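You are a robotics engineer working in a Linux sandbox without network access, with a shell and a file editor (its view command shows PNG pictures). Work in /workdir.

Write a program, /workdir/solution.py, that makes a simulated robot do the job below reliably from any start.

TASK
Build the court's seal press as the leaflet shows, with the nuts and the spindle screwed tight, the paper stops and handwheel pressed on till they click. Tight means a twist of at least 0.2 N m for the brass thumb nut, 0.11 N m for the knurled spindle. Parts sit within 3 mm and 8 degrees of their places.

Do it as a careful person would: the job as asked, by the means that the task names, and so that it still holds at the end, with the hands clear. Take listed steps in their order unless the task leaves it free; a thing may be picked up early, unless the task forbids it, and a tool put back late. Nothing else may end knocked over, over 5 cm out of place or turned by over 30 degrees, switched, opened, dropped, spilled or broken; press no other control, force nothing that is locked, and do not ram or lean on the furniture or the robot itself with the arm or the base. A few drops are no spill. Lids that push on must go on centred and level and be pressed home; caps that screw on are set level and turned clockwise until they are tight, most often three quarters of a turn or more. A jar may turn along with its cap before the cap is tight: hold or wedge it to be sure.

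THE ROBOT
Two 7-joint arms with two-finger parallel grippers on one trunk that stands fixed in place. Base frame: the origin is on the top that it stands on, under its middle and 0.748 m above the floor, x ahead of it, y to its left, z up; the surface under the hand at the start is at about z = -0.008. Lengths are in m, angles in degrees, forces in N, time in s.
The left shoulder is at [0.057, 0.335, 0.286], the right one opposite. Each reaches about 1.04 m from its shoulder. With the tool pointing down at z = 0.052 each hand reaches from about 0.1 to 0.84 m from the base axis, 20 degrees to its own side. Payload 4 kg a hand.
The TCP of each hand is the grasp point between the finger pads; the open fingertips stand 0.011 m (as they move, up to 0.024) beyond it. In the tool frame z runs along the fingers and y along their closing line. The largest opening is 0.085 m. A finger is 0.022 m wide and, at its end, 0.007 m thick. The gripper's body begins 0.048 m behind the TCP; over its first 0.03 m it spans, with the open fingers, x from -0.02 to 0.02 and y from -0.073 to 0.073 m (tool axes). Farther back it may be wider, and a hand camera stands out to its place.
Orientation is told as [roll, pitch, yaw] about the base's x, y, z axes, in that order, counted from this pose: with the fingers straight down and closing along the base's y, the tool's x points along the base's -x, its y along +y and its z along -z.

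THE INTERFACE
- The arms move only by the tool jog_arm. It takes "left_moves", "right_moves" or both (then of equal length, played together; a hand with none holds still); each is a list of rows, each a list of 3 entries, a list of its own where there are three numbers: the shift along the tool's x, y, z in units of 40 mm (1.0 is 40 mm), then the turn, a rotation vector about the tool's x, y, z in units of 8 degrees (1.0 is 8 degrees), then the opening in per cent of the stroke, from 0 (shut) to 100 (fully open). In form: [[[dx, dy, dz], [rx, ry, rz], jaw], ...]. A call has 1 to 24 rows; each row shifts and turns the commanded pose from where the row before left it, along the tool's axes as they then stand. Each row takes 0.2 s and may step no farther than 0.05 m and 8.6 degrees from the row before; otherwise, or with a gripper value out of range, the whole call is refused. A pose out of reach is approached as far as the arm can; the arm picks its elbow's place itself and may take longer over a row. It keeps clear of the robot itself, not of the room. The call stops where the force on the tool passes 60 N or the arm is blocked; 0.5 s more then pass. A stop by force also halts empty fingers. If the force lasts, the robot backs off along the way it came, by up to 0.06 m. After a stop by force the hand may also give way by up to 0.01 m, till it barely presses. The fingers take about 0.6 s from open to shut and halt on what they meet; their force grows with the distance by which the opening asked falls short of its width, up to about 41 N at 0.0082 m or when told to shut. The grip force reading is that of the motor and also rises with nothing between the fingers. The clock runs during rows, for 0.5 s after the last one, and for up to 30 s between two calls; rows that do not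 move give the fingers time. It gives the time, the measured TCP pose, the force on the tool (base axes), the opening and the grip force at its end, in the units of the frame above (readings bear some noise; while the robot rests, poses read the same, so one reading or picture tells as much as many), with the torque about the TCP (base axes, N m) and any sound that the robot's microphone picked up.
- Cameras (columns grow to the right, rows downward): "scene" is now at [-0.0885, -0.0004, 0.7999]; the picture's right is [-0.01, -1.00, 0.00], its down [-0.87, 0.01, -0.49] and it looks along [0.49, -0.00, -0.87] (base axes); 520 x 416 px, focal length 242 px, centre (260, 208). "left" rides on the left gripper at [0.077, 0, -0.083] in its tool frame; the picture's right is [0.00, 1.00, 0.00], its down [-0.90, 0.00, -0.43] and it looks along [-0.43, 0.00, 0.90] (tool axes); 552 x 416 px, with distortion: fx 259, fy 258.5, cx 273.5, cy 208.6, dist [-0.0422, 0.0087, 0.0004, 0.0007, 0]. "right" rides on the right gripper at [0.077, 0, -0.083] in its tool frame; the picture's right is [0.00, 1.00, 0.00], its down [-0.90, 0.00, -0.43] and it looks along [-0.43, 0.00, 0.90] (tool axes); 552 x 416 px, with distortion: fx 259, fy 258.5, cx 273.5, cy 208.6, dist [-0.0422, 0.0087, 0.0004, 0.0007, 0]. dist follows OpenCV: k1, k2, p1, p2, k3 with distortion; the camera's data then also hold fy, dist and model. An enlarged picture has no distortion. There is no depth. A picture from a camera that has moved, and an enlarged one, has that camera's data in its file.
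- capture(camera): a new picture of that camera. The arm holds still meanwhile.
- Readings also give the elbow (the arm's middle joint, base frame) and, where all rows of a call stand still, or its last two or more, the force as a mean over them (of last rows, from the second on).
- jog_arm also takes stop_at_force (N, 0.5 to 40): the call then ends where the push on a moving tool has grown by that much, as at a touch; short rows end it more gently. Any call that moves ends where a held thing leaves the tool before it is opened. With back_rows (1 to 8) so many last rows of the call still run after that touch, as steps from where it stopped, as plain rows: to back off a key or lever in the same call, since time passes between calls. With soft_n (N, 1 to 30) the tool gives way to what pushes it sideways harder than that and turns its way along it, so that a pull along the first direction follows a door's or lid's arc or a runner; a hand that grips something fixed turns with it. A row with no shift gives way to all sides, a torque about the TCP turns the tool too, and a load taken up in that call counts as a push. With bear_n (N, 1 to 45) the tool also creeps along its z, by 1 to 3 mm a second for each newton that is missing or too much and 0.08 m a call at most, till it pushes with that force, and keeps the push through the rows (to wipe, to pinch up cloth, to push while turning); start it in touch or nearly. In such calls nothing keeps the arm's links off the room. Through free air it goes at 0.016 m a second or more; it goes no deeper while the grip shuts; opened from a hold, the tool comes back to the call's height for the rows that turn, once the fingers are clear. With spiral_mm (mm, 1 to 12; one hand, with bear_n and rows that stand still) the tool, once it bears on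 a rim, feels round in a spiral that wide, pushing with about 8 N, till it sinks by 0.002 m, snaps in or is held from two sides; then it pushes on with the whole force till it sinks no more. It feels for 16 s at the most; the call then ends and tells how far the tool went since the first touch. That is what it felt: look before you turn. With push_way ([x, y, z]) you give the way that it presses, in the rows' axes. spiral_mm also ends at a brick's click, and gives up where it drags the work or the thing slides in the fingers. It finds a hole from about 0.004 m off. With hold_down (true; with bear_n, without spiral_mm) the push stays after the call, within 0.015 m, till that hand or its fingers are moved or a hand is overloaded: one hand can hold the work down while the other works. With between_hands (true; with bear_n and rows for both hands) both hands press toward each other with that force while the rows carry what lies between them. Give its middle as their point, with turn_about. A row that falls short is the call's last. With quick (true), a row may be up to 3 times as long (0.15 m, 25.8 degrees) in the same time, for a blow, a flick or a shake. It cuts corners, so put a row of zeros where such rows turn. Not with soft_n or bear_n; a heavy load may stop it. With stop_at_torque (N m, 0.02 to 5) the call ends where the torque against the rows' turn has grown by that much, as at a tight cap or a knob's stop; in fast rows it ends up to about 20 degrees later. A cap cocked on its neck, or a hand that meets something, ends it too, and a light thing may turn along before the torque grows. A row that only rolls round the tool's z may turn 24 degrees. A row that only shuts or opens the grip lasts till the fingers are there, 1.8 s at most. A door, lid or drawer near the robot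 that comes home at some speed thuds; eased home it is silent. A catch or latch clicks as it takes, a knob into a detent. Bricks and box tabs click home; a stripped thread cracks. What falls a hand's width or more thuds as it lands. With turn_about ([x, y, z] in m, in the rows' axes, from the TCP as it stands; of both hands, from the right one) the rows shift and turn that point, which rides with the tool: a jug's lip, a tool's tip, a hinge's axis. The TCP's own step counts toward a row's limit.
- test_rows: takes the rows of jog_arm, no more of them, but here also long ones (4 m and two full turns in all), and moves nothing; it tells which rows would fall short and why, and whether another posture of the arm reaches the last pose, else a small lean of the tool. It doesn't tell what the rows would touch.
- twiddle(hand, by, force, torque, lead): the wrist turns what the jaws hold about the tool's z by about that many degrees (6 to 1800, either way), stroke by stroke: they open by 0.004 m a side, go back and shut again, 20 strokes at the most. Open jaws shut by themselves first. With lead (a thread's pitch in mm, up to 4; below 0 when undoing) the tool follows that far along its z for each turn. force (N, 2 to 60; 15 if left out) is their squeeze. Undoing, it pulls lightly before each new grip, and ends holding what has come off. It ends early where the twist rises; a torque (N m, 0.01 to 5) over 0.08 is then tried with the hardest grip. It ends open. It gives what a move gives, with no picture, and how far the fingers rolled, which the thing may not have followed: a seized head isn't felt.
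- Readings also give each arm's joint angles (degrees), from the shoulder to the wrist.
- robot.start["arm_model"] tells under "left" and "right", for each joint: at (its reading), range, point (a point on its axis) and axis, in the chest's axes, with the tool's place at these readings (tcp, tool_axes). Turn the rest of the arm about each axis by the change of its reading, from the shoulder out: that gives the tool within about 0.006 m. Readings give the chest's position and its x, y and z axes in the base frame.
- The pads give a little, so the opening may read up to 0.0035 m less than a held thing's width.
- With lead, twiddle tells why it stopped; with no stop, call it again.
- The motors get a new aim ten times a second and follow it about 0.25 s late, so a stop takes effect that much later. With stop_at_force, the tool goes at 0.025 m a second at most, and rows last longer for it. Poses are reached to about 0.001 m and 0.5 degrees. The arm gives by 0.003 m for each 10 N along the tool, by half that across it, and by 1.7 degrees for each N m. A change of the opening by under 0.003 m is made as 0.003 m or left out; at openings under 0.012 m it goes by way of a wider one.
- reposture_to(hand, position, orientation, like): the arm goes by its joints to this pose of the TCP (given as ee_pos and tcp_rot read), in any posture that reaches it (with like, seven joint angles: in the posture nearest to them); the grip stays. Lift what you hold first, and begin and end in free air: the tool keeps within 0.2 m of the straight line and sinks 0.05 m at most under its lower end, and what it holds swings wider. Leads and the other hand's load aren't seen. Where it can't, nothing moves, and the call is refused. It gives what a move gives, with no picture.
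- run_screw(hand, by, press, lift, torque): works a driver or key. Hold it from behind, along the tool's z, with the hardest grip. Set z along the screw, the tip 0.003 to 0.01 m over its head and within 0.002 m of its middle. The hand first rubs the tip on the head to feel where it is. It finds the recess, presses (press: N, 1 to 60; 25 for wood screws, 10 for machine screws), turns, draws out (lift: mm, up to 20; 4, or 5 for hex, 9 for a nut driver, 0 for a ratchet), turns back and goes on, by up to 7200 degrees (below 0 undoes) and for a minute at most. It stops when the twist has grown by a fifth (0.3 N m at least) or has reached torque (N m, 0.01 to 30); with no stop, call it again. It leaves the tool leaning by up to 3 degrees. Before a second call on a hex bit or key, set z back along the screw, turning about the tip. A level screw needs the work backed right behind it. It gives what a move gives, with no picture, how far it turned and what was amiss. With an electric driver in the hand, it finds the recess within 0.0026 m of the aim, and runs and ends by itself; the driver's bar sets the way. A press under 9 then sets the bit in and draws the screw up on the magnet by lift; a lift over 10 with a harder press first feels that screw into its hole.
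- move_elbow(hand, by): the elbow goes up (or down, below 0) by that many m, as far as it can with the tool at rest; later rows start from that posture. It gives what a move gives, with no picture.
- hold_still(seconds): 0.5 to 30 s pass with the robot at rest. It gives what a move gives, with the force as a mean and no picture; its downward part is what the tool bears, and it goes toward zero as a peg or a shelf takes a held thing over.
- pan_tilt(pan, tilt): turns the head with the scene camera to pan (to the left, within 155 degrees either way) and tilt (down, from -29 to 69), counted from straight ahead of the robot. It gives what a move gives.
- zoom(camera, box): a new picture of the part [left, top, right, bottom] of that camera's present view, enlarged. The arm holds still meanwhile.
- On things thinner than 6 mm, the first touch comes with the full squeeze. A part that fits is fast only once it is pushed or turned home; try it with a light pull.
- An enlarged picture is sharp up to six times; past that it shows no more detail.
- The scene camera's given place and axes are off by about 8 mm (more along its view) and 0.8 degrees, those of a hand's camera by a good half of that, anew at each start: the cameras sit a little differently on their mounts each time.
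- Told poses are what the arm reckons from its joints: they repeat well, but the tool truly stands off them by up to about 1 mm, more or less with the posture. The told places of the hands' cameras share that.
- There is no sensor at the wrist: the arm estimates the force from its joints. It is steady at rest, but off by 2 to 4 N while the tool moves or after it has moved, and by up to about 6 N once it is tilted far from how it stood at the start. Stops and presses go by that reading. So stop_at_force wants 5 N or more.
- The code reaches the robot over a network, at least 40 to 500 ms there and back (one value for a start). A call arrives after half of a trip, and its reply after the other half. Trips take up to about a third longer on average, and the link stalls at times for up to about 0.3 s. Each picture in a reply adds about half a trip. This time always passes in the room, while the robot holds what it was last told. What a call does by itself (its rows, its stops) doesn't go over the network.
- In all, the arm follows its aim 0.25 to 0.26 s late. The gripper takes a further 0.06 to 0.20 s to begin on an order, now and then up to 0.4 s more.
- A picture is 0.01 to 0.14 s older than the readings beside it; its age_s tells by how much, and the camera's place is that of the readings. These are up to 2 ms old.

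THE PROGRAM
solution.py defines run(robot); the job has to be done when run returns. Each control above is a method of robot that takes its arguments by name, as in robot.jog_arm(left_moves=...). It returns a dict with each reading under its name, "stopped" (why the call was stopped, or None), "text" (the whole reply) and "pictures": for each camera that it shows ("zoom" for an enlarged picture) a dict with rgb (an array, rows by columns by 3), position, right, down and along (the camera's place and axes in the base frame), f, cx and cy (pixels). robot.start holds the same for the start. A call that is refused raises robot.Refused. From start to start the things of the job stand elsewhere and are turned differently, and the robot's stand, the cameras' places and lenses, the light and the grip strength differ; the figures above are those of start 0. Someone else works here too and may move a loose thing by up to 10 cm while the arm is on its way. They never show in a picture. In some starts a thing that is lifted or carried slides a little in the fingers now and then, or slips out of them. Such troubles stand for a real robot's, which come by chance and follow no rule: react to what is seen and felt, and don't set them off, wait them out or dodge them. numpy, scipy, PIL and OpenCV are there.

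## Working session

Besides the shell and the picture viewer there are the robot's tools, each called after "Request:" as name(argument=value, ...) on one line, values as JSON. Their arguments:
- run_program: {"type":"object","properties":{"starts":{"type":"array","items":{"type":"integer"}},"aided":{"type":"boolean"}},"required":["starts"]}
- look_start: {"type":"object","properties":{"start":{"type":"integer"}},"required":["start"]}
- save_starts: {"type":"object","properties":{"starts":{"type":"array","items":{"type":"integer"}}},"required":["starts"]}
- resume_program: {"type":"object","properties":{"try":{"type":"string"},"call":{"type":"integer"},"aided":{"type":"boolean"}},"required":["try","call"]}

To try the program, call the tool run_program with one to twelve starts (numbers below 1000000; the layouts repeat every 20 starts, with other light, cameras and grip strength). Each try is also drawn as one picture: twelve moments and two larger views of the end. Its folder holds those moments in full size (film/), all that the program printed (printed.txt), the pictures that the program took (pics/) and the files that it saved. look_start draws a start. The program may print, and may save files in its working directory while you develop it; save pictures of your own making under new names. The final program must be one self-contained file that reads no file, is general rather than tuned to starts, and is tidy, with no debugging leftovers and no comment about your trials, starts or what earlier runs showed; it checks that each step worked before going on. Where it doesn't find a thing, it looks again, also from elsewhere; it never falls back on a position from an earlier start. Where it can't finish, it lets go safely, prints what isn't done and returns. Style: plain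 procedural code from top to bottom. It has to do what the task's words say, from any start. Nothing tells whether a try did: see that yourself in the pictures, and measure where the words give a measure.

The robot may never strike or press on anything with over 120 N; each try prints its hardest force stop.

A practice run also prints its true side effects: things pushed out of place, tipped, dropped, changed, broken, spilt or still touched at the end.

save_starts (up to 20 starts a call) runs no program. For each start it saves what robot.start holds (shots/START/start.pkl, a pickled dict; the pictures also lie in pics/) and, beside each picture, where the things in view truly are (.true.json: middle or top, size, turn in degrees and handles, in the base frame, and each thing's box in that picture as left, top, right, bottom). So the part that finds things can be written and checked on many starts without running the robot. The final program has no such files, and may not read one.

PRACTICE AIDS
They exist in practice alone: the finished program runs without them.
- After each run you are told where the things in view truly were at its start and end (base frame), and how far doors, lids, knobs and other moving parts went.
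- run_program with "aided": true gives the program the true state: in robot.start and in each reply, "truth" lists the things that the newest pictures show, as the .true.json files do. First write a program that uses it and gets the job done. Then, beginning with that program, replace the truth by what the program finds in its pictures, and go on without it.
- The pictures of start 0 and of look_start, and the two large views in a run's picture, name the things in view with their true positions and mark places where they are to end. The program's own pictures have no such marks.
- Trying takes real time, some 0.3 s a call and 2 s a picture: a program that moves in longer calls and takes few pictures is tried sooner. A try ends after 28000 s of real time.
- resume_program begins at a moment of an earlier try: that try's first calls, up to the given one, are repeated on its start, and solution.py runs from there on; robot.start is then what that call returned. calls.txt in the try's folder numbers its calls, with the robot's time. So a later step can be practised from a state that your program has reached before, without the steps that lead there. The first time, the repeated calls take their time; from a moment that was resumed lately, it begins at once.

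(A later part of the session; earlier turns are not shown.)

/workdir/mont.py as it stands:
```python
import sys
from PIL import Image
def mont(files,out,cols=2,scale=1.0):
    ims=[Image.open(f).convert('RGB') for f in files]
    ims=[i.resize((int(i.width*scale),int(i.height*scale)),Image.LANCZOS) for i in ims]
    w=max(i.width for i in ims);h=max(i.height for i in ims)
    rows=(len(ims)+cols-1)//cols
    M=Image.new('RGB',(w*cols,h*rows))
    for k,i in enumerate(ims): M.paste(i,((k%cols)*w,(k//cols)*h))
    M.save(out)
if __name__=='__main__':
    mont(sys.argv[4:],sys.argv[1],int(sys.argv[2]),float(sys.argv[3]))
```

View /workdir/v/a.png

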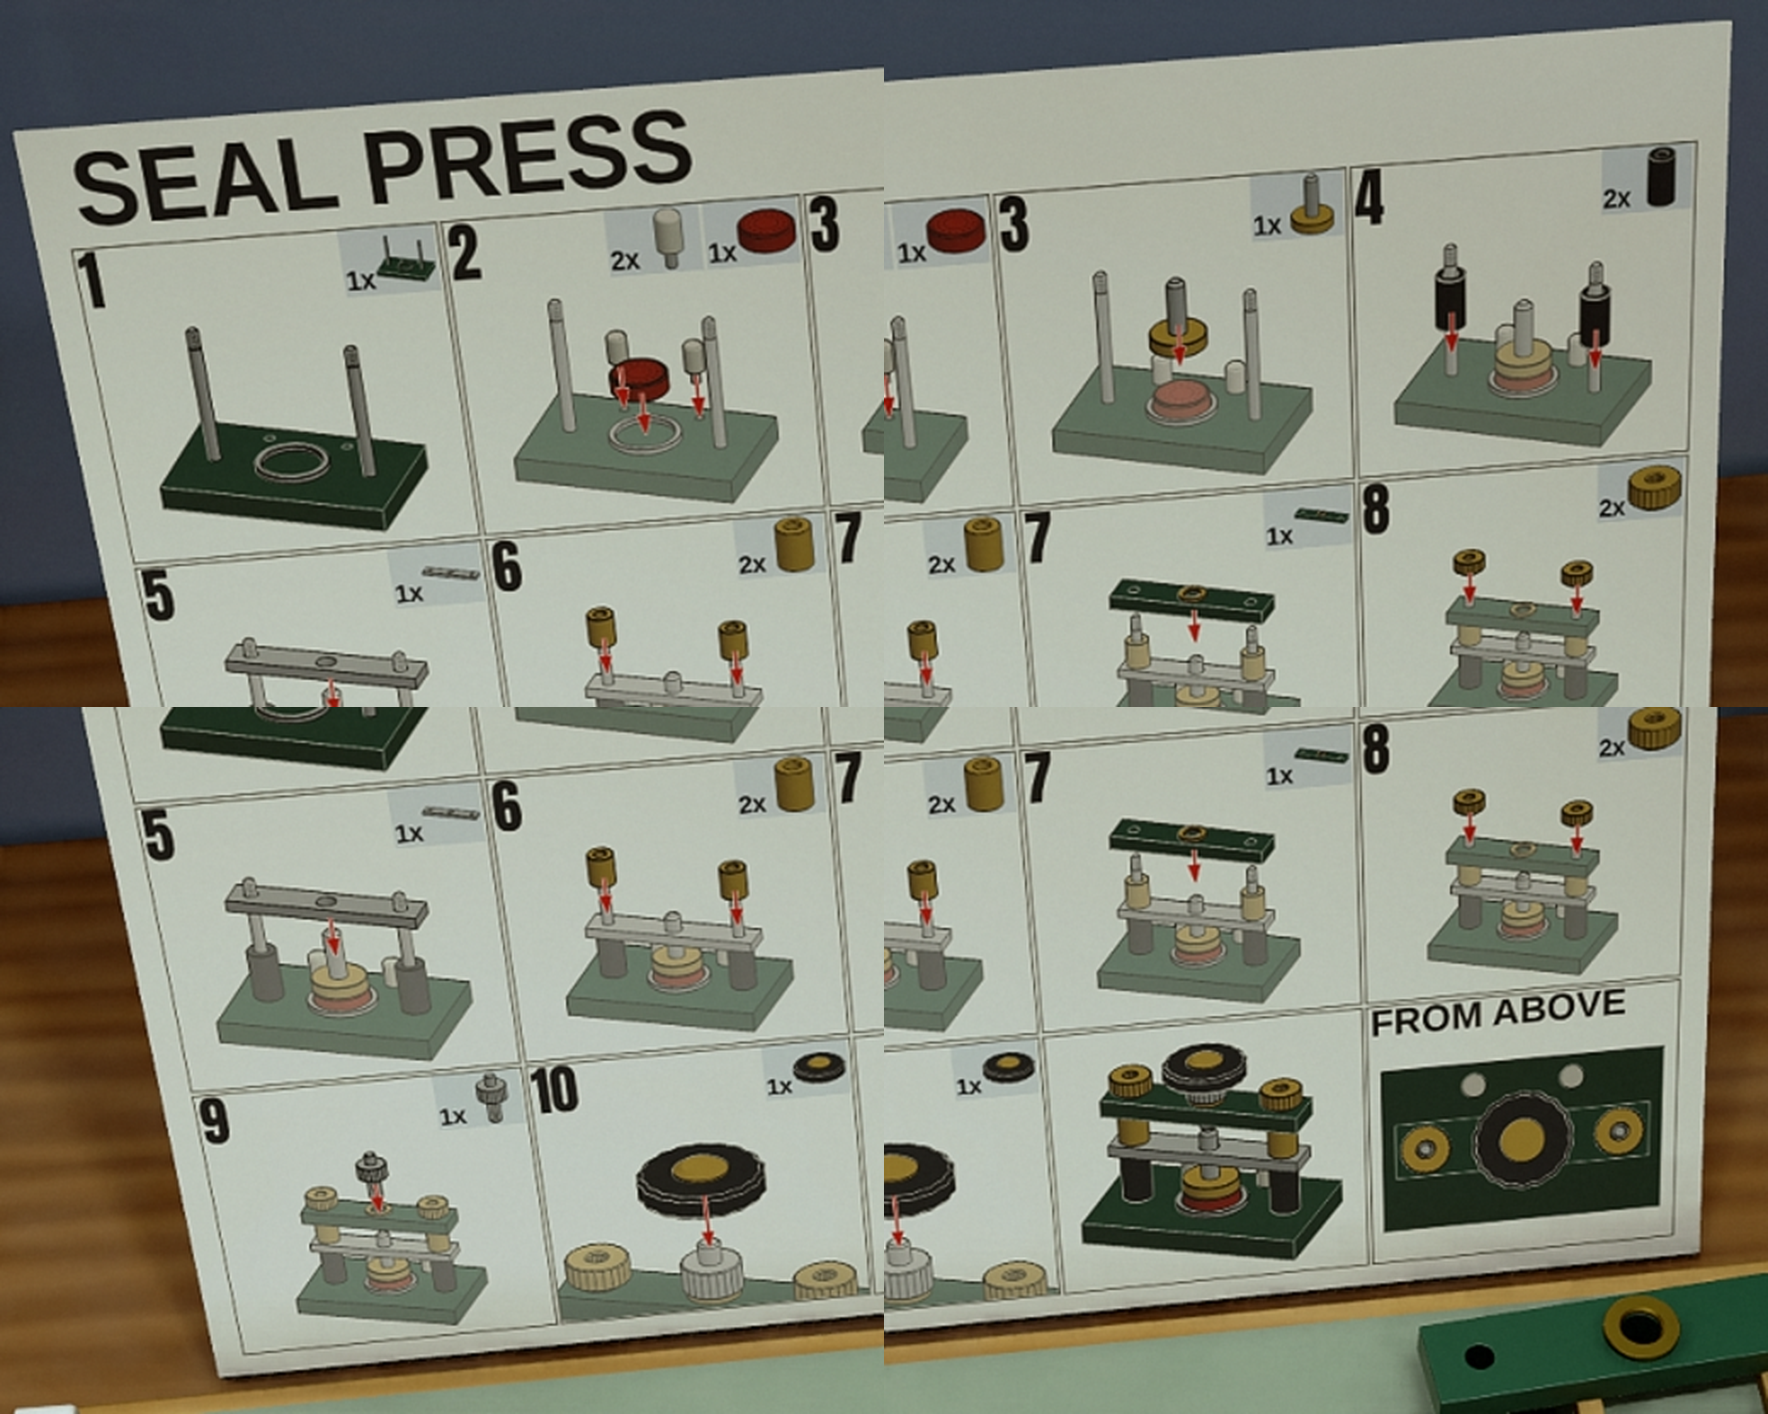

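View /workdir/v/b.png

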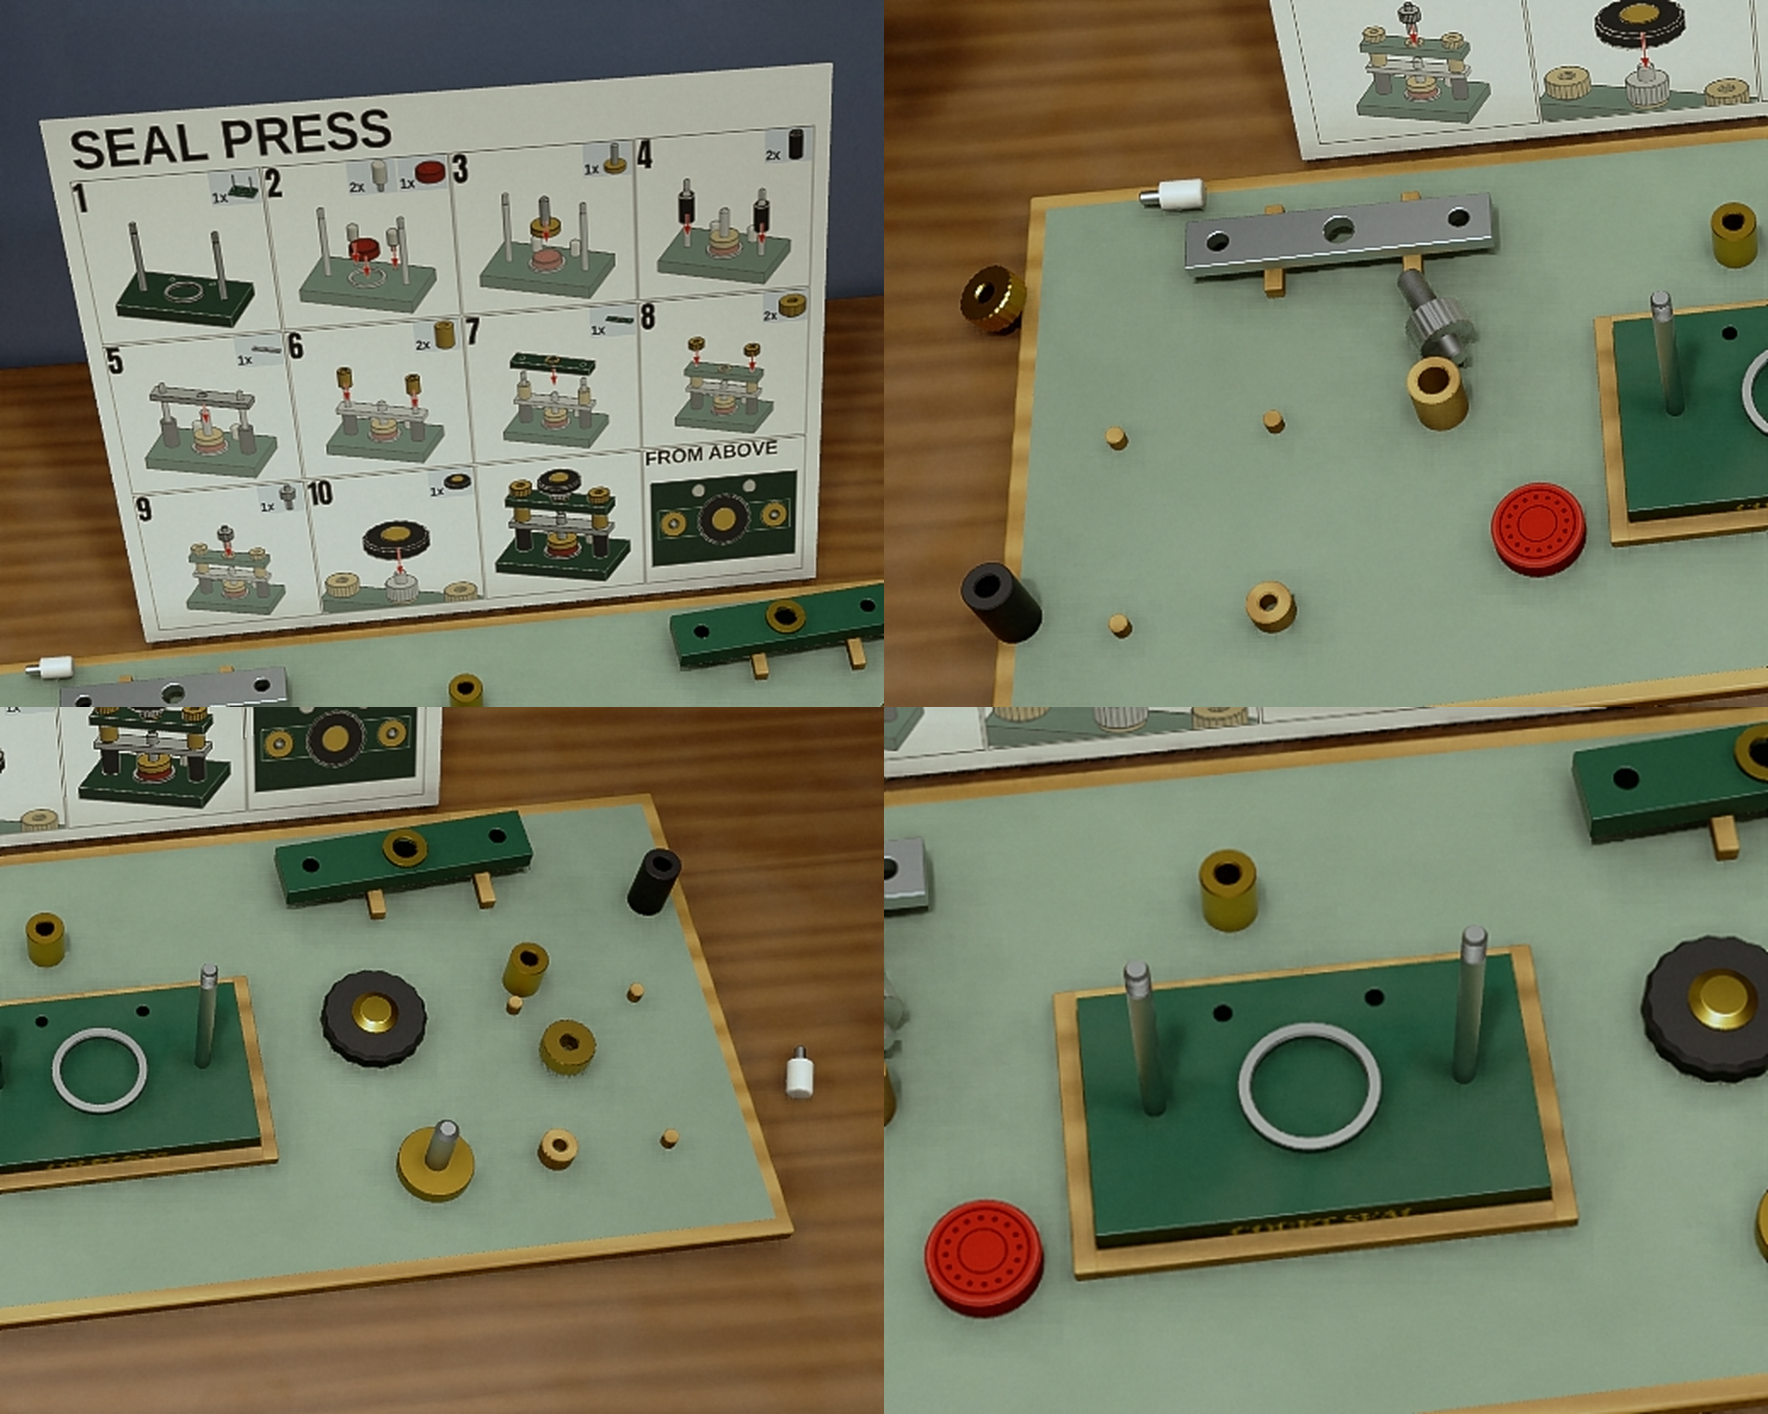

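View /workdir/runs/003_start0/film.png

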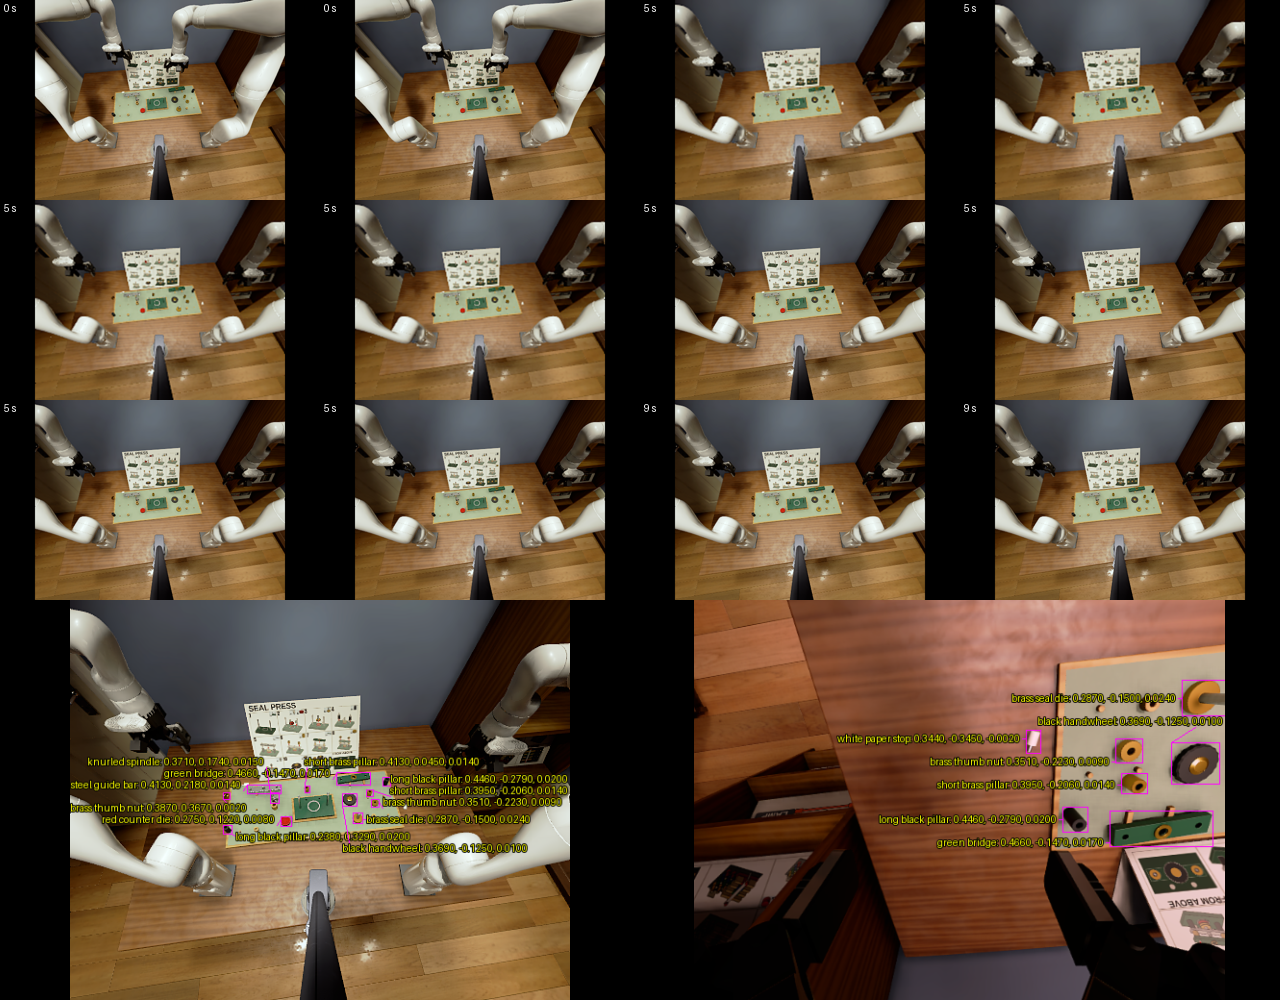

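```bash
cd /workdir && cat > solution.py <<'EOF'
import numpy as np
from scipy.spatial.transform import Rotation as Rot
R0=np.diag([-1.,1,-1])
def pose(o,h):
    return np.array(o[h+'_ee_pos']), Rot.from_euler('xyz',o[h+'_tcp_rot'],degrees=True).as_matrix()@R0
def rows(p,R,p1,R1,jaw,n):
    rv=Rot.from_matrix(R.T@R1).as_rotvec()/n
    out=[]
    for i in range(n):
        out.append([list(map(float,R.T@(p1-p)/n/0.04)),list(map(float,np.degrees(rv)/8)),jaw])
        R=R@Rot.from_rotvec(rv).as_matrix()
    return out
def down(yaw): return Rot.from_euler('z',yaw,degrees=True).as_matrix()@R0
def run(robot):
    o=robot.start
    o=robot.jog_arm(left_moves=rows(*pose(o,'left'),np.array([0.33,0.52,0.28]),down(45),100,14),right_moves=rows(*pose(o,'right'),np.array([0.33,-0.52,0.28]),down(-45),100,14))
    print(o['left_joint angles'],o['right_joint angles'],o['stopped'])
    o=robot.capture(camera='scene')
    o=robot.zoom(camera='scene',box=[120,110,400,334])
    for x in (110,205,300):
        robot.zoom(camera='scene',box=[x,165,x+130,269])
EOF
python3 mont.py v/a.png 4 0.9 $(for i in $(seq 0 19); do echo shots/$i/pics/000_scene.png; done)
```

```text
(no output)
```

View /workdir/v/a.png

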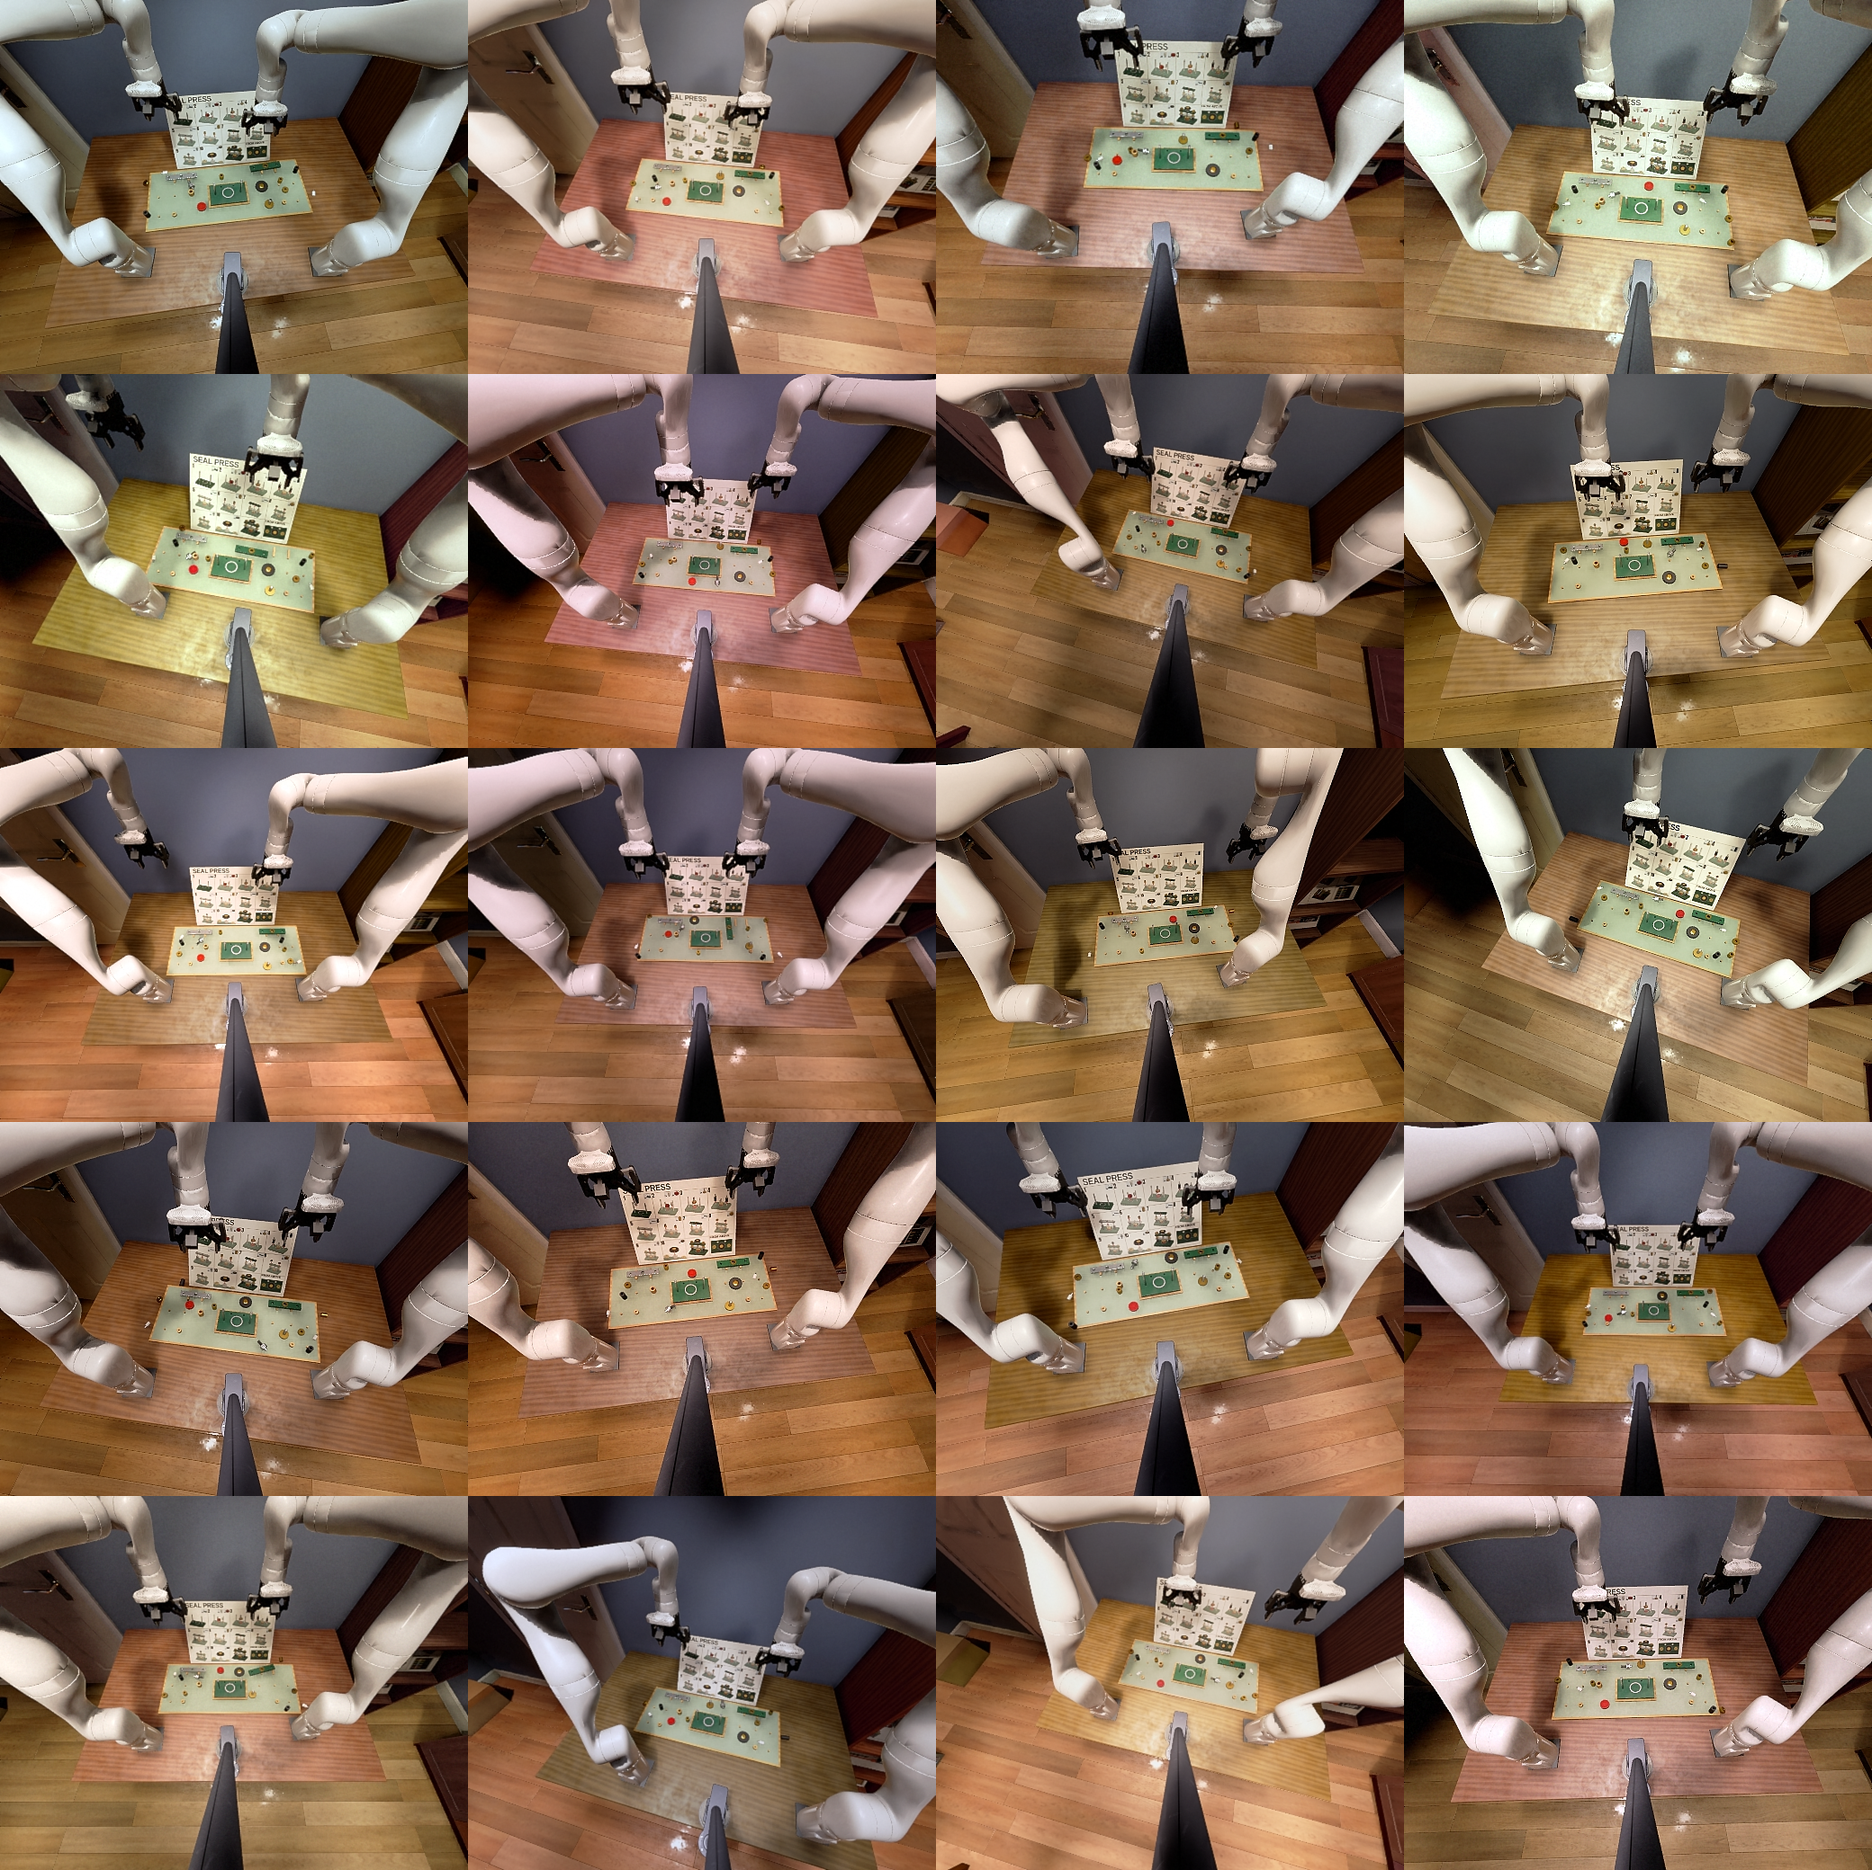

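Request:
run_program(starts=[10,17])

```text
start 10: the program ran to its end; ended at 4 s after 6 calls; force stops 0; side effects: none; picture: runs/004_start10/film.png
truly, at the start (base frame, m): red counter die middle [0.393, -0.154, 0.011], turned -116.0 degrees; brass seal die middle [0.255, -0.226, 0.028], turned 2.0 degrees; steel guide bar middle [0.442, 0.08, 0.017], turned -97.0 degrees; green bridge middle [0.397, -0.297, 0.021], turned -97.0 degrees; long black pillar middle [0.428, 0.193, 0.023], turned -101.0 degrees; short brass pillar middle [0.257, 0.027, 0.017], turned 128.0 degrees; long black pillar middle [0.21, -0.413, 0.023], turned 99.0 degrees; short brass pillar middle [0.374, -0.462, 0.004], turned -5.0 degrees; brass thumb nut middle [0.505, 0.148, 0.007], turned -50.0 degrees; brass thumb nut middle [0.295, -0.423, 0.012], turned -146.0 degrees; white paper stop middle [0.415, -0.391, 0.012], turned 120.0 degrees; knurled spindle middle [0.386, 0.077, 0.018], turned 175.0 degrees; black handwheel middle [0.318, -0.242, 0.013], turned -97.0 degrees; seal press leaflet middle [0.568, -0.126, 0.128], turned -97.0 degrees; seal press base middle [0.315, -0.096, 0.058], turned -97.0 degrees; seal press board middle [0.33, -0.097, 0.013], turned -97.0 degrees
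truly, at the end (base frame, m): red counter die middle [0.393, -0.154, 0.011], turned -116.0 degrees; brass seal die middle [0.255, -0.226, 0.028], turned 2.0 degrees; steel guide bar middle [0.442, 0.08, 0.017], turned -97.0 degrees; green bridge middle [0.397, -0.297, 0.021], turned -97.0 degrees; long black pillar middle [0.428, 0.193, 0.023], turned -101.0 degrees; short brass pillar middle [0.257, 0.027, 0.017], turned 128.0 degrees; long black pillar middle [0.21, -0.413, 0.023], turned 99.0 degrees; short brass pillar middle [0.374, -0.462, 0.004], turned -5.0 degrees; brass thumb nut middle [0.505, 0.148, 0.007], turned -50.0 degrees; brass thumb nut middle [0.295, -0.423, 0.012], turned -146.0 degrees; white paper stop middle [0.415, -0.391, 0.012], turned 120.0 degrees; knurled spindle middle [0.386, 0.077, 0.018], turned 175.0 degrees; black handwheel middle [0.318, -0.242, 0.013], turned -97.0 degrees
[-42.1, 5.5, -7.2, 106.1, 0.5, 68.6, 170.1] [30.2, 10.0, 76.6, 108.0, -10.5, 69.9, -174.9] None

start 17: the program ran to its end; ended at 5 s after 6 calls; force stops 0; side effects: none; picture: runs/004_start17/film.png
truly, at the start (base frame, m): red counter die middle [0.303, 0.279, 0.012], turned 116.0 degrees; brass seal die middle [0.44, 0.122, 0.029], turned -122.0 degrees; steel guide bar middle [0.441, 0.297, 0.018], turned -89.0 degrees; green bridge middle [0.448, -0.083, 0.022], turned -89.0 degrees; long black pillar middle [0.358, 0.352, 0.024], turned -11.0 degrees; short brass pillar middle [0.329, 0.205, 0.018], turned 165.0 degrees; long black pillar middle [0.363, -0.245, 0.005], turned 5.0 degrees; short brass pillar middle [0.471, -0.176, 0.018], turned -161.0 degrees; brass thumb nut middle [0.364, 0.445, 0.008], turned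 148.0 degrees; white paper stop middle [0.306, 0.387, 0.013], turned 55.0 degrees; brass thumb nut middle [0.398, -0.117, 0.013], turned -92.0 degrees; white paper stop middle [0.308, -0.138, 0.013], turned -91.0 degrees; knurled spindle middle [0.455, 0.061, 0.019], turned 19.0 degrees; black handwheel middle [0.313, -0.062, 0.014], turned 127.0 degrees; seal press leaflet middle [0.594, 0.11, 0.129], turned -89.0 degrees; seal press base middle [0.34, 0.105, 0.059], turned -89.0 degrees
truly, at the end (base frame, m): red counter die middle [0.303, 0.279, 0.012], turned 116.0 degrees; brass seal die middle [0.44, 0.122, 0.029], turned -122.0 degrees; steel guide bar middle [0.441, 0.297, 0.018], turned -89.0 degrees; green bridge middle [0.448, -0.083, 0.022], turned -89.0 degrees; long black pillar middle [0.358, 0.352, 0.024], turned -11.0 degrees; short brass pillar middle [0.329, 0.205, 0.018], turned 165.0 degrees; long black pillar middle [0.363, -0.245, 0.005], turned 5.0 degrees; short brass pillar middle [0.471, -0.176, 0.018], turned -161.0 degrees; brass thumb nut middle [0.364, 0.445, 0.008], turned 148.0 degrees; white paper stop middle [0.306, 0.387, 0.013], turned 55.0 degrees; brass thumb nut middle [0.398, -0.117, 0.013], turned -92.0 degrees; knurled spindle middle [0.455, 0.061, 0.019], turned 19.0 degrees; black handwheel middle [0.313, -0.062, 0.014], turned 127.0 degrees; cash leaflet middle [0.583, -0.775, 0.089], turned -89.0 degrees
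[-78.8, 9.2, -49.1, 105.2, 7.1, 68.9, 162.4] [-37.6, 5.3, -2.0, 106.3, -0.1, 68.4, 170.7] None
```

```bash
ls /workdir/runs
```

```text
002_start0
003_start0
004_start10
004_start17
```

```bash
cd /workdir && python3 - <<'EOF'
import pickle,numpy as np
from scipy.spatial.transform import Rotation as Rot
np.set_printoptions(precision=4,suppress=True,linewidth=200)
def zero(m):
    P=np.array(m['point']);A=np.array(m['axis']);t=np.array(m['tcp']);T=np.array(m['tool_axes']).T
    A/=np.linalg.norm(A,axis=1)[:,None]
    for i in range(7):
        R=Rot.from_rotvec(-A[i]*np.radians(m['at'][i])).as_matrix()
        P[i+1:]=(P[i+1:]-P[i])@R.T+P[i];A[i+1:]=A[i+1:]@R.T;t=R@(t-P[i])+P[i];T=R@T
    return P,A,t,T
for s in range(20):
    o=pickle.load(open(f'shots/{s}/start.pkl','rb'))
    p=o['pictures']
    print(s,o['left_ee_pos'],o['left_joint angles'],o['right_ee_pos'],o['right_joint angles'],o['head pan, tilt'],p['scene']['f'],p['left']['f'],p['scene']['position'],o['left_tcp_rot'],o['right_tcp_rot'])
for s in (0,10):
  o=pickle.load(open(f'shots/{s}/start.pkl','rb'))
  for h in ('left','right'):
    P,A,t,T=zero(o['arm_model'][h]); print(h);print(np.c_[P,A]);print(t,T.ravel())
EOF
```

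```text
0 [0.4884, 0.2385, 0.2753] [-28.0, 33.5, -66.3, 87.5, 31.0, 79.3, 139.4] [0.4477, -0.1029, 0.2451] [11.6, 24.9, -27.5, 89.5, 12.1, 68.6, 138.8] [-0.4, 60.4] 242.2 259.0 [-0.0885 -0.0004  0.7999] [-0.1, 0.0, 0.0] [-0.1, 0.1, 0.0]
1 [0.4227, 0.1822, 0.3522] [-21.0, 19.8, -60.8, 84.6, 17.2, 85.6, 140.3] [0.4402, -0.1338, 0.2687] [2.4, 22.1, -35.2, 90.7, 13.3, 71.4, 140.1] [0.5, 61.8] 222.3 259.0 [-0.0905  0.0006  0.7981] [0.0, 0.0, 0.2] [0.0, -0.1, 0.0]
2 [0.4531, 0.0777, 0.3354] [20.4, 22.9, -19.0, 73.8, 7.3, 84.5, 141.2] [0.5283, -0.2995, 0.2496] [-29.9, 36.0, -57.9, 84.6, 30.8, 76.4, 149.7] [-6.4, 66.8] 252.8 259.0 [-0.0978 -0.007   0.7923] [0.0, 0.0, 0.0] [0.0, 0.0, -0.1]
3 [0.433, 0.1548, 0.2835] [-6.6, 21.2, -44.3, 91.4, 15.3, 73.7, 139.9] [0.4184, -0.1892, 0.3399] [-10.8, 14.0, -41.2, 88.0, 9.3, 81.5, 149.2] [6.5, 60.4] 258.2 259.0 [-0.0891  0.008   0.7998] [0.0, 0.0, 0.0] [0.0, 0.0, 0.1]
4 [0.4552, 0.4299, 0.3492] [14.4, 14.4, 38.2, 84.6, -8.9, 84.1, -156.2] [0.3754, -0.0191, 0.3506] [44.6, 17.9, 0.3, 76.8, -0.1, 85.2, 135.7] [8.5, 64.0] 237.1 259.0 [-0.0941  0.0097  0.7955] [0.0, 0.0, 0.1] [0.0, 0.0, 0.0]
5 [0.3675, 0.0808, 0.3575] [29.0, 11.9, -12.6, 84.0, 2.6, 84.3, 138.5] [0.493, -0.2287, 0.2831] [-25.7, 33.7, -65.6, 85.1, 30.7, 80.8, 138.9] [1.3, 61.7] 198.2 259.0 [-0.0904  0.0017  0.7982] [0.0, 0.0, 0.0] [0.1, -0.1, -0.1]
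6 [0.3916, 0.2414, 0.2936] [136.3, -48.3, 69.7, 104.1, 44.7, 95.1, 109.7] [0.4369, -0.1441, 0.2744] [1.1, 20.7, -34.8, 91.4, 12.3, 71.8, 142.0] [11.6, 68.8] 194.7 259.0 [-0.1015  0.0119  0.7902] [0.0, 0.0, 0.1] [0.0, 0.0, 0.0]
7 [0.4448, 0.1132, 0.2787] [9.3, 22.4, -28.9, 86.8, 11.0, 73.6, 140.6] [0.4896, -0.2358, 0.2833] [-26.7, 32.5, -64.6, 86.0, 29.6, 80.1, 140.5] [0.3, 59.6] 248.4 259.0 [-0.0876  0.0004  0.8007] [0.0, 0.1, -0.1] [0.0, 0.0, 0.0]
8 [0.4899, 0.3199, 0.3306] [-41.2, 33.1, -74.2, 81.0, 31.7, 89.1, 149.2] [0.4368, -0.1438, 0.2786] [-2.3, 21.6, -40.2, 90.7, 14.4, 73.0, 139.9] [-0.6, 61.0] 194.6 259.0 [-0.0895 -0.0008  0.799 ] [0.0, 0.0, 0.0] [0.0, 0.0, 0.0]
9 [0.4276, 0.1691, 0.3447] [-5.0, 15.9, -38.2, 84.5, 9.8, 83.0, 146.6] [0.4298, -0.1623, 0.3386] [-5.4, 17.3, -40.5, 84.5, 11.2, 82.4, 144.8] [-1.4, 60.7] 199.4 259.0 [-0.088  -0.0018  0.7977] [0.0, 0.0, 0.0] [0.0, 0.1, 0.2]
10 [0.5358, 0.0903, 0.2857] [11.5, 34.9, -29.3, 66.1, 16.4, 82.8, 141.7] [0.4594, -0.4588, 0.2636] [17.8, 21.8, 50.4, 95.0, -17.5, 71.5, -143.7] [-14.0, 61.1] 205.9 259.0 [-0.0917 -0.0171  0.7989] [0.0, 0.0, 0.0] [0.0, 0.0, 0.1]
11 [0.4483, 0.1033, 0.2852] [7.8, 24.0, -33.5, 84.4, 13.5, 75.6, 137.6] [0.4618, -0.2866, 0.2939] [-42.4, 38.3, -85.2, 91.0, 38.2, 86.2, 135.4] [12.4, 66.5] 225.5 259.0 [-0.0985  0.0135  0.7926] [0.1, 0.0, 0.0] [0.1, -0.1, -0.1]
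12 [0.3626, 0.0992, 0.3548] [18.6, 10.6, -22.8, 86.8, 4.1, 83.4, 138.5] [0.4172, -0.1926, 0.3491] [-21.2, 17.0, -56.6, 86.6, 14.2, 84.1, 144.4] [0.6, 60.4] 243.4 259.0 [-0.0886  0.0008  0.7998] [0.0, 0.0, 0.0] [0.0, 0.1, 0.1]
13 [0.4285, 0.1667, 0.3372] [-1.4, 15.6, -33.5, 85.5, 8.6, 81.5, 147.6] [0.4947, -0.2256, 0.2678] [-18.8, 28.9, -50.5, 86.8, 22.8, 75.0, 145.8] [-6.6, 68.8] 237.8 259.0 [-0.1006 -0.0069  0.7902] [0.0, 0.0, 0.0] [0.0, 0.0, 0.0]
14 [0.4673, 0.2772, 0.2445] [-21.3, 22.2, -39.5, 96.6, 15.2, 66.7, 157.8] [0.4353, -0.1485, 0.2528] [-0.1, 21.7, -35.9, 94.6, 13.5, 68.1, 141.1] [-4.0, 67.8] 254.8 259.0 [-0.099  -0.0042  0.7912] [0.0, 0.0, 0.0] [0.0, 0.0, 0.0]
15 [0.4344, 0.1512, 0.3248] [-2.7, 18.7, -39.3, 85.1, 11.9, 80.4, 142.9] [0.4199, -0.1871, 0.3502] [-19.0, 17.1, -54.7, 85.8, 14.0, 84.2, 144.1] [0.7, 61.0] 204.5 259.0 [-0.0894  0.0008  0.799 ] [0.0, 0.0, 0.0] [0.1, -0.1, 0.0]
16 [0.421, 0.1834, 0.3151] [0.8, 13.5, -26.9, 91.2, 6.2, 76.9, 151.6] [0.4268, -0.1705, 0.3121] [-11.8, 18.8, -48.1, 89.6, 14.3, 77.9, 142.5] [-5.3, 63.0] 196.5 259.0 [-0.0924 -0.0062  0.7966] [0.0, 0.1, 0.0] [0.0, -0.1, 0.3]
17 [0.4598, 0.2908, 0.3423] [-37.2, 22.5, -62.8, 84.5, 20.0, 84.9, 154.5] [0.4481, -0.1021, 0.3109] [9.5, 22.7, -31.3, 80.8, 11.8, 79.7, 139.2] [15.8, 49.4] 210.9 259.0 [-0.0788  0.023   0.8148] [0.0, -0.1, 0.1] [0.0, 0.0, 0.0]
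18 [0.4553, 0.0602, 0.2589] [19.4, 27.4, -23.3, 82.2, 10.9, 72.7, 136.5] [0.3681, -0.2753, 0.3459] [116.5, -30.8, 71.1, 100.6, 28.9, 90.3, 131.9] [9.3, 67.2] 196.3 259.0 [-0.0989  0.0101  0.7918] [0.0, 0.0, 0.0] [0.1, 0.0, -0.1]
19 [0.4493, 0.0989, 0.2581] [10.2, 25.1, -30.3, 87.4, 13.1, 71.0, 137.6] [0.4577, -0.2934, 0.3072] [-43.9, 35.9, -84.5, 90.0, 35.9, 86.8, 138.3] [-3.0, 62.2] 236.3 259.0 [-0.0912 -0.0036  0.7976] [0.0, 0.0, -0.1] [-0.1, -0.1, -0.1]
left
[[ 0.06    0.33   -0.1283  0.      0.     -1.    ]
 [ 0.06    0.3353  0.      0.      1.      0.    ]
 [ 0.06    0.3418  0.2104  0.0001 -0.      1.    ]
 [ 0.0601  0.3354  0.4208 -0.0001  1.     -0.    ]
 [ 0.0601  0.3291  0.6291  0.0001  0.      1.    ]
 [ 0.0601  0.3289  0.7351 -0.      1.     -0.    ]
 [ 0.0601  0.3287  0.9025  0.0001  0.0001  1.    ]]
[0.0602 0.3286 1.0446] [-1.      0.0001  0.0001 -0.0001 -1.      0.0001  0.0001  0.0001  1.    ]
right
[[ 0.06   -0.33   -0.1283  0.      0.      1.    ]
 [ 0.06   -0.3354  0.     -0.      1.      0.    ]
 [ 0.06   -0.3417  0.2104  0.0001  0.     -1.    ]
 [ 0.06   -0.3353  0.4208 -0.      1.     -0.    ]
 [ 0.06   -0.329   0.6292  0.     -0.     -1.    ]
 [ 0.06   -0.3289  0.7352 -0.      1.     -0.    ]
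 [ 0.06   -0.3287  0.9027  0.0001 -0.     -1.    ]]
[ 0.06   -0.3287  1.0447] [-1.      0.0001 -0.0001 -0.0001 -1.      0.     -0.0001  0.      1.    ]
left
[[ 0.06    0.33   -0.1283  0.      0.     -1.    ]
 [ 0.06    0.3354  0.      0.      1.      0.    ]
 [ 0.06    0.3418  0.2104  0.0001  0.0001  1.    ]
 [ 0.06    0.3353  0.4208 -0.      1.     -0.0001]
 [ 0.06    0.329   0.6292  0.      0.      1.    ]
 [ 0.0599  0.3288  0.7352 -0.0001  1.     -0.0001]
 [ 0.06    0.3287  0.9027 -0.      0.0001  1.    ]]
[0.0599 0.3286 1.0447] [-1.      0.0002 -0.     -0.0002 -1.      0.0001 -0.      0.0001  1.    ]
right
[[ 0.06   -0.33   -0.1283  0.      0.      1.    ]
 [ 0.06   -0.3353 -0.     -0.      1.      0.    ]
 [ 0.0599 -0.3417  0.2104  0.     -0.     -1.    ]
 [ 0.06   -0.3353  0.4208  0.0002  1.     -0.0001]
 [ 0.06   -0.329   0.6293  0.     -0.     -1.    ]
 [ 0.06   -0.3287  0.7352  0.0002  1.     -0.0001]
 [ 0.06   -0.3286  0.9027  0.0001 -0.0001 -1.    ]]
[ 0.06   -0.3287  1.0447] [-1.     -0.0001 -0.0001  0.0001 -1.      0.0001 -0.0001  0.0001  1.    ]
```

```bash
cd /workdir && mkdir -p exp && cat > exp/lib0.py <<'EOF'
import numpy as np, pickle, time
from scipy.spatial.transform import Rotation as Rot
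np.set_printoptions(precision=4,suppress=True,linewidth=200)
R0=np.diag([-1.,1,-1])
S={}
def upd(o):
    S.update(o); return o
def pose(h):
    return np.array(S[h+'_ee_pos']), Rot.from_euler('xyz',S[h+'_tcp_rot'],degrees=True).as_matrix()@R0
def rz(a): return Rot.from_euler('z',a,degrees=True).as_matrix()
def ry(a): return Rot.from_euler('y',a,degrees=True).as_matrix()
def rx(a): return Rot.from_euler('x',a,degrees=True).as_matrix()
def down(psi,tilt=0): return rz(psi+180)@R0@ry(tilt)
def rpy(R): return [float(a) for a in Rot.from_matrix(R@R0).as_euler('xyz',degrees=True)]
JAW={'left':100,'right':100}
def rows(p,R,p1,R1,jaw,step=0.045,astep=8.4):
    rv=Rot.from_matrix(R.T@R1).as_rotvec()
    n=max(1,int(np.ceil(max(np.linalg.norm(p1-p)/step,np.degrees(np.linalg.norm(rv))/astep))))
    rv=rv/n; out=[]
    for i in range(n):
        out.append([list(map(float,R.T@(p1-p)/n/0.04)),list(map(float,np.degrees(rv)/8)),jaw])
        R=R@Rot.from_rotvec(rv).as_matrix()
    return out
def jog(h,rs,**k):
    for i in range(0,len(rs),24):
        o=upd(S['robot'].jog_arm(**{h+'_moves':rs[i:i+24]},**k))
        if o['stopped']: print('STOP',o['stopped']); break
    return o
def move(h,p1,R1=None,jaw=None,step=0.045,**k):
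    p,R=pose(h)
    if jaw is not None: JAW[h]=jaw
    return jog(h,rows(p,R,np.array(p1,float),R if R1 is None else R1,JAW[h],step),**k)
def still(h,n=1,**k): return jog(h,[[[0,0,0],[0,0,0],JAW[h]]]*n,**k)
def grip(h,jaw):
    JAW[h]=jaw; return still(h)
def st(h,tag=''):
    print(tag,'t',S['time'],S[h+'_ee_pos'],S[h+'_tcp_rot'],'F',S[h+'_contact_force'],'M',S[h+'_moment'],'open',S[h+'_opening'],S[h+'_grasp_force'],S[h+'_joint angles'])
CP=np.array([0.077,0,-0.083]); CR=np.array([[0,1,0],[-0.9026,0,-0.4305],[-0.4305,0,0.9026]])
def look(h,P,rad):
    p,R=pose(h); c=CR@(R.T@(np.array(P)-p)-CP)
    u=273.5+259*c[0]/c[2]; v=208.6+259*c[1]/c[2]; hh=min(207,max(259*rad/c[2],34.7)); w=hh*552/416
    u=np.clip(u,w,552-w); v=np.clip(v,hh,416-hh)
    o=S['robot'].zoom(camera=h,box=[float(u-w),float(v-hh),float(u+w),float(v+hh)])
    return o['pictures']['zoom']
def home(h):
    s=1 if h=='left' else -1
    o=upd(S['robot'].reposture_to(hand=h,position=[0.33,s*0.40,0.30],orientation=rpy(down(-90*s)),like=[-15,10,0,100,0,70,105]))
    st(h,'home')
def init(robot):
    S['robot']=robot; upd(robot.start)
EOF
cat > exp/e2.py <<'EOF'
def run(robot):
    init(robot); t=time.time()
    home('left'); home('right'); print(S['text']); print('real',time.time()-t)
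    B=np.array([0.276,0.026,0.017])
    print(robot.test_rows(left_moves=[[[0,0,2],[0,0,5],100],[[0,0,0],[0,0,10],100],[[0,0,0],[0,10,0],100]]))
    for psi in (-90,-180,-90,0,90):
        R=down(psi); t=time.time()
        move('left',B+[0,0,0.13]+R[:,0]*0.03,R); st('left',psi); t1=time.time()
        look('left',B+[0,0,0.02],0.085)
        look('left',B+[0.01,0,0.0],0.04); print('real',t1-t,time.time()-t1)
    move('left',[0.3,0.10,0.2],down(0))
    # right hand looks at left from the side
    Rr=down(90,64.5); print(Rr)
    move('right',np.array([0.3,-0.25,0.28])-Rr@CP,Rr); st('right')
    for psi in (0,-90):
        move('left',[0.3,0.10,0.2],down(psi)); st('left')
        look('right',[0.3,0.1,0.33],0.16)
        look('right',[0.3,0.1,0.26],0.085)
    for j in (100,60,45,30,22,15,0):
        grip('left',j); st('left',j)
        look('right',[0.3,0.1,0.22],0.055)
        robot.capture(camera='left')
EOF
cat exp/lib0.py exp/e2.py > solution.py
```

```text
(no output)
```

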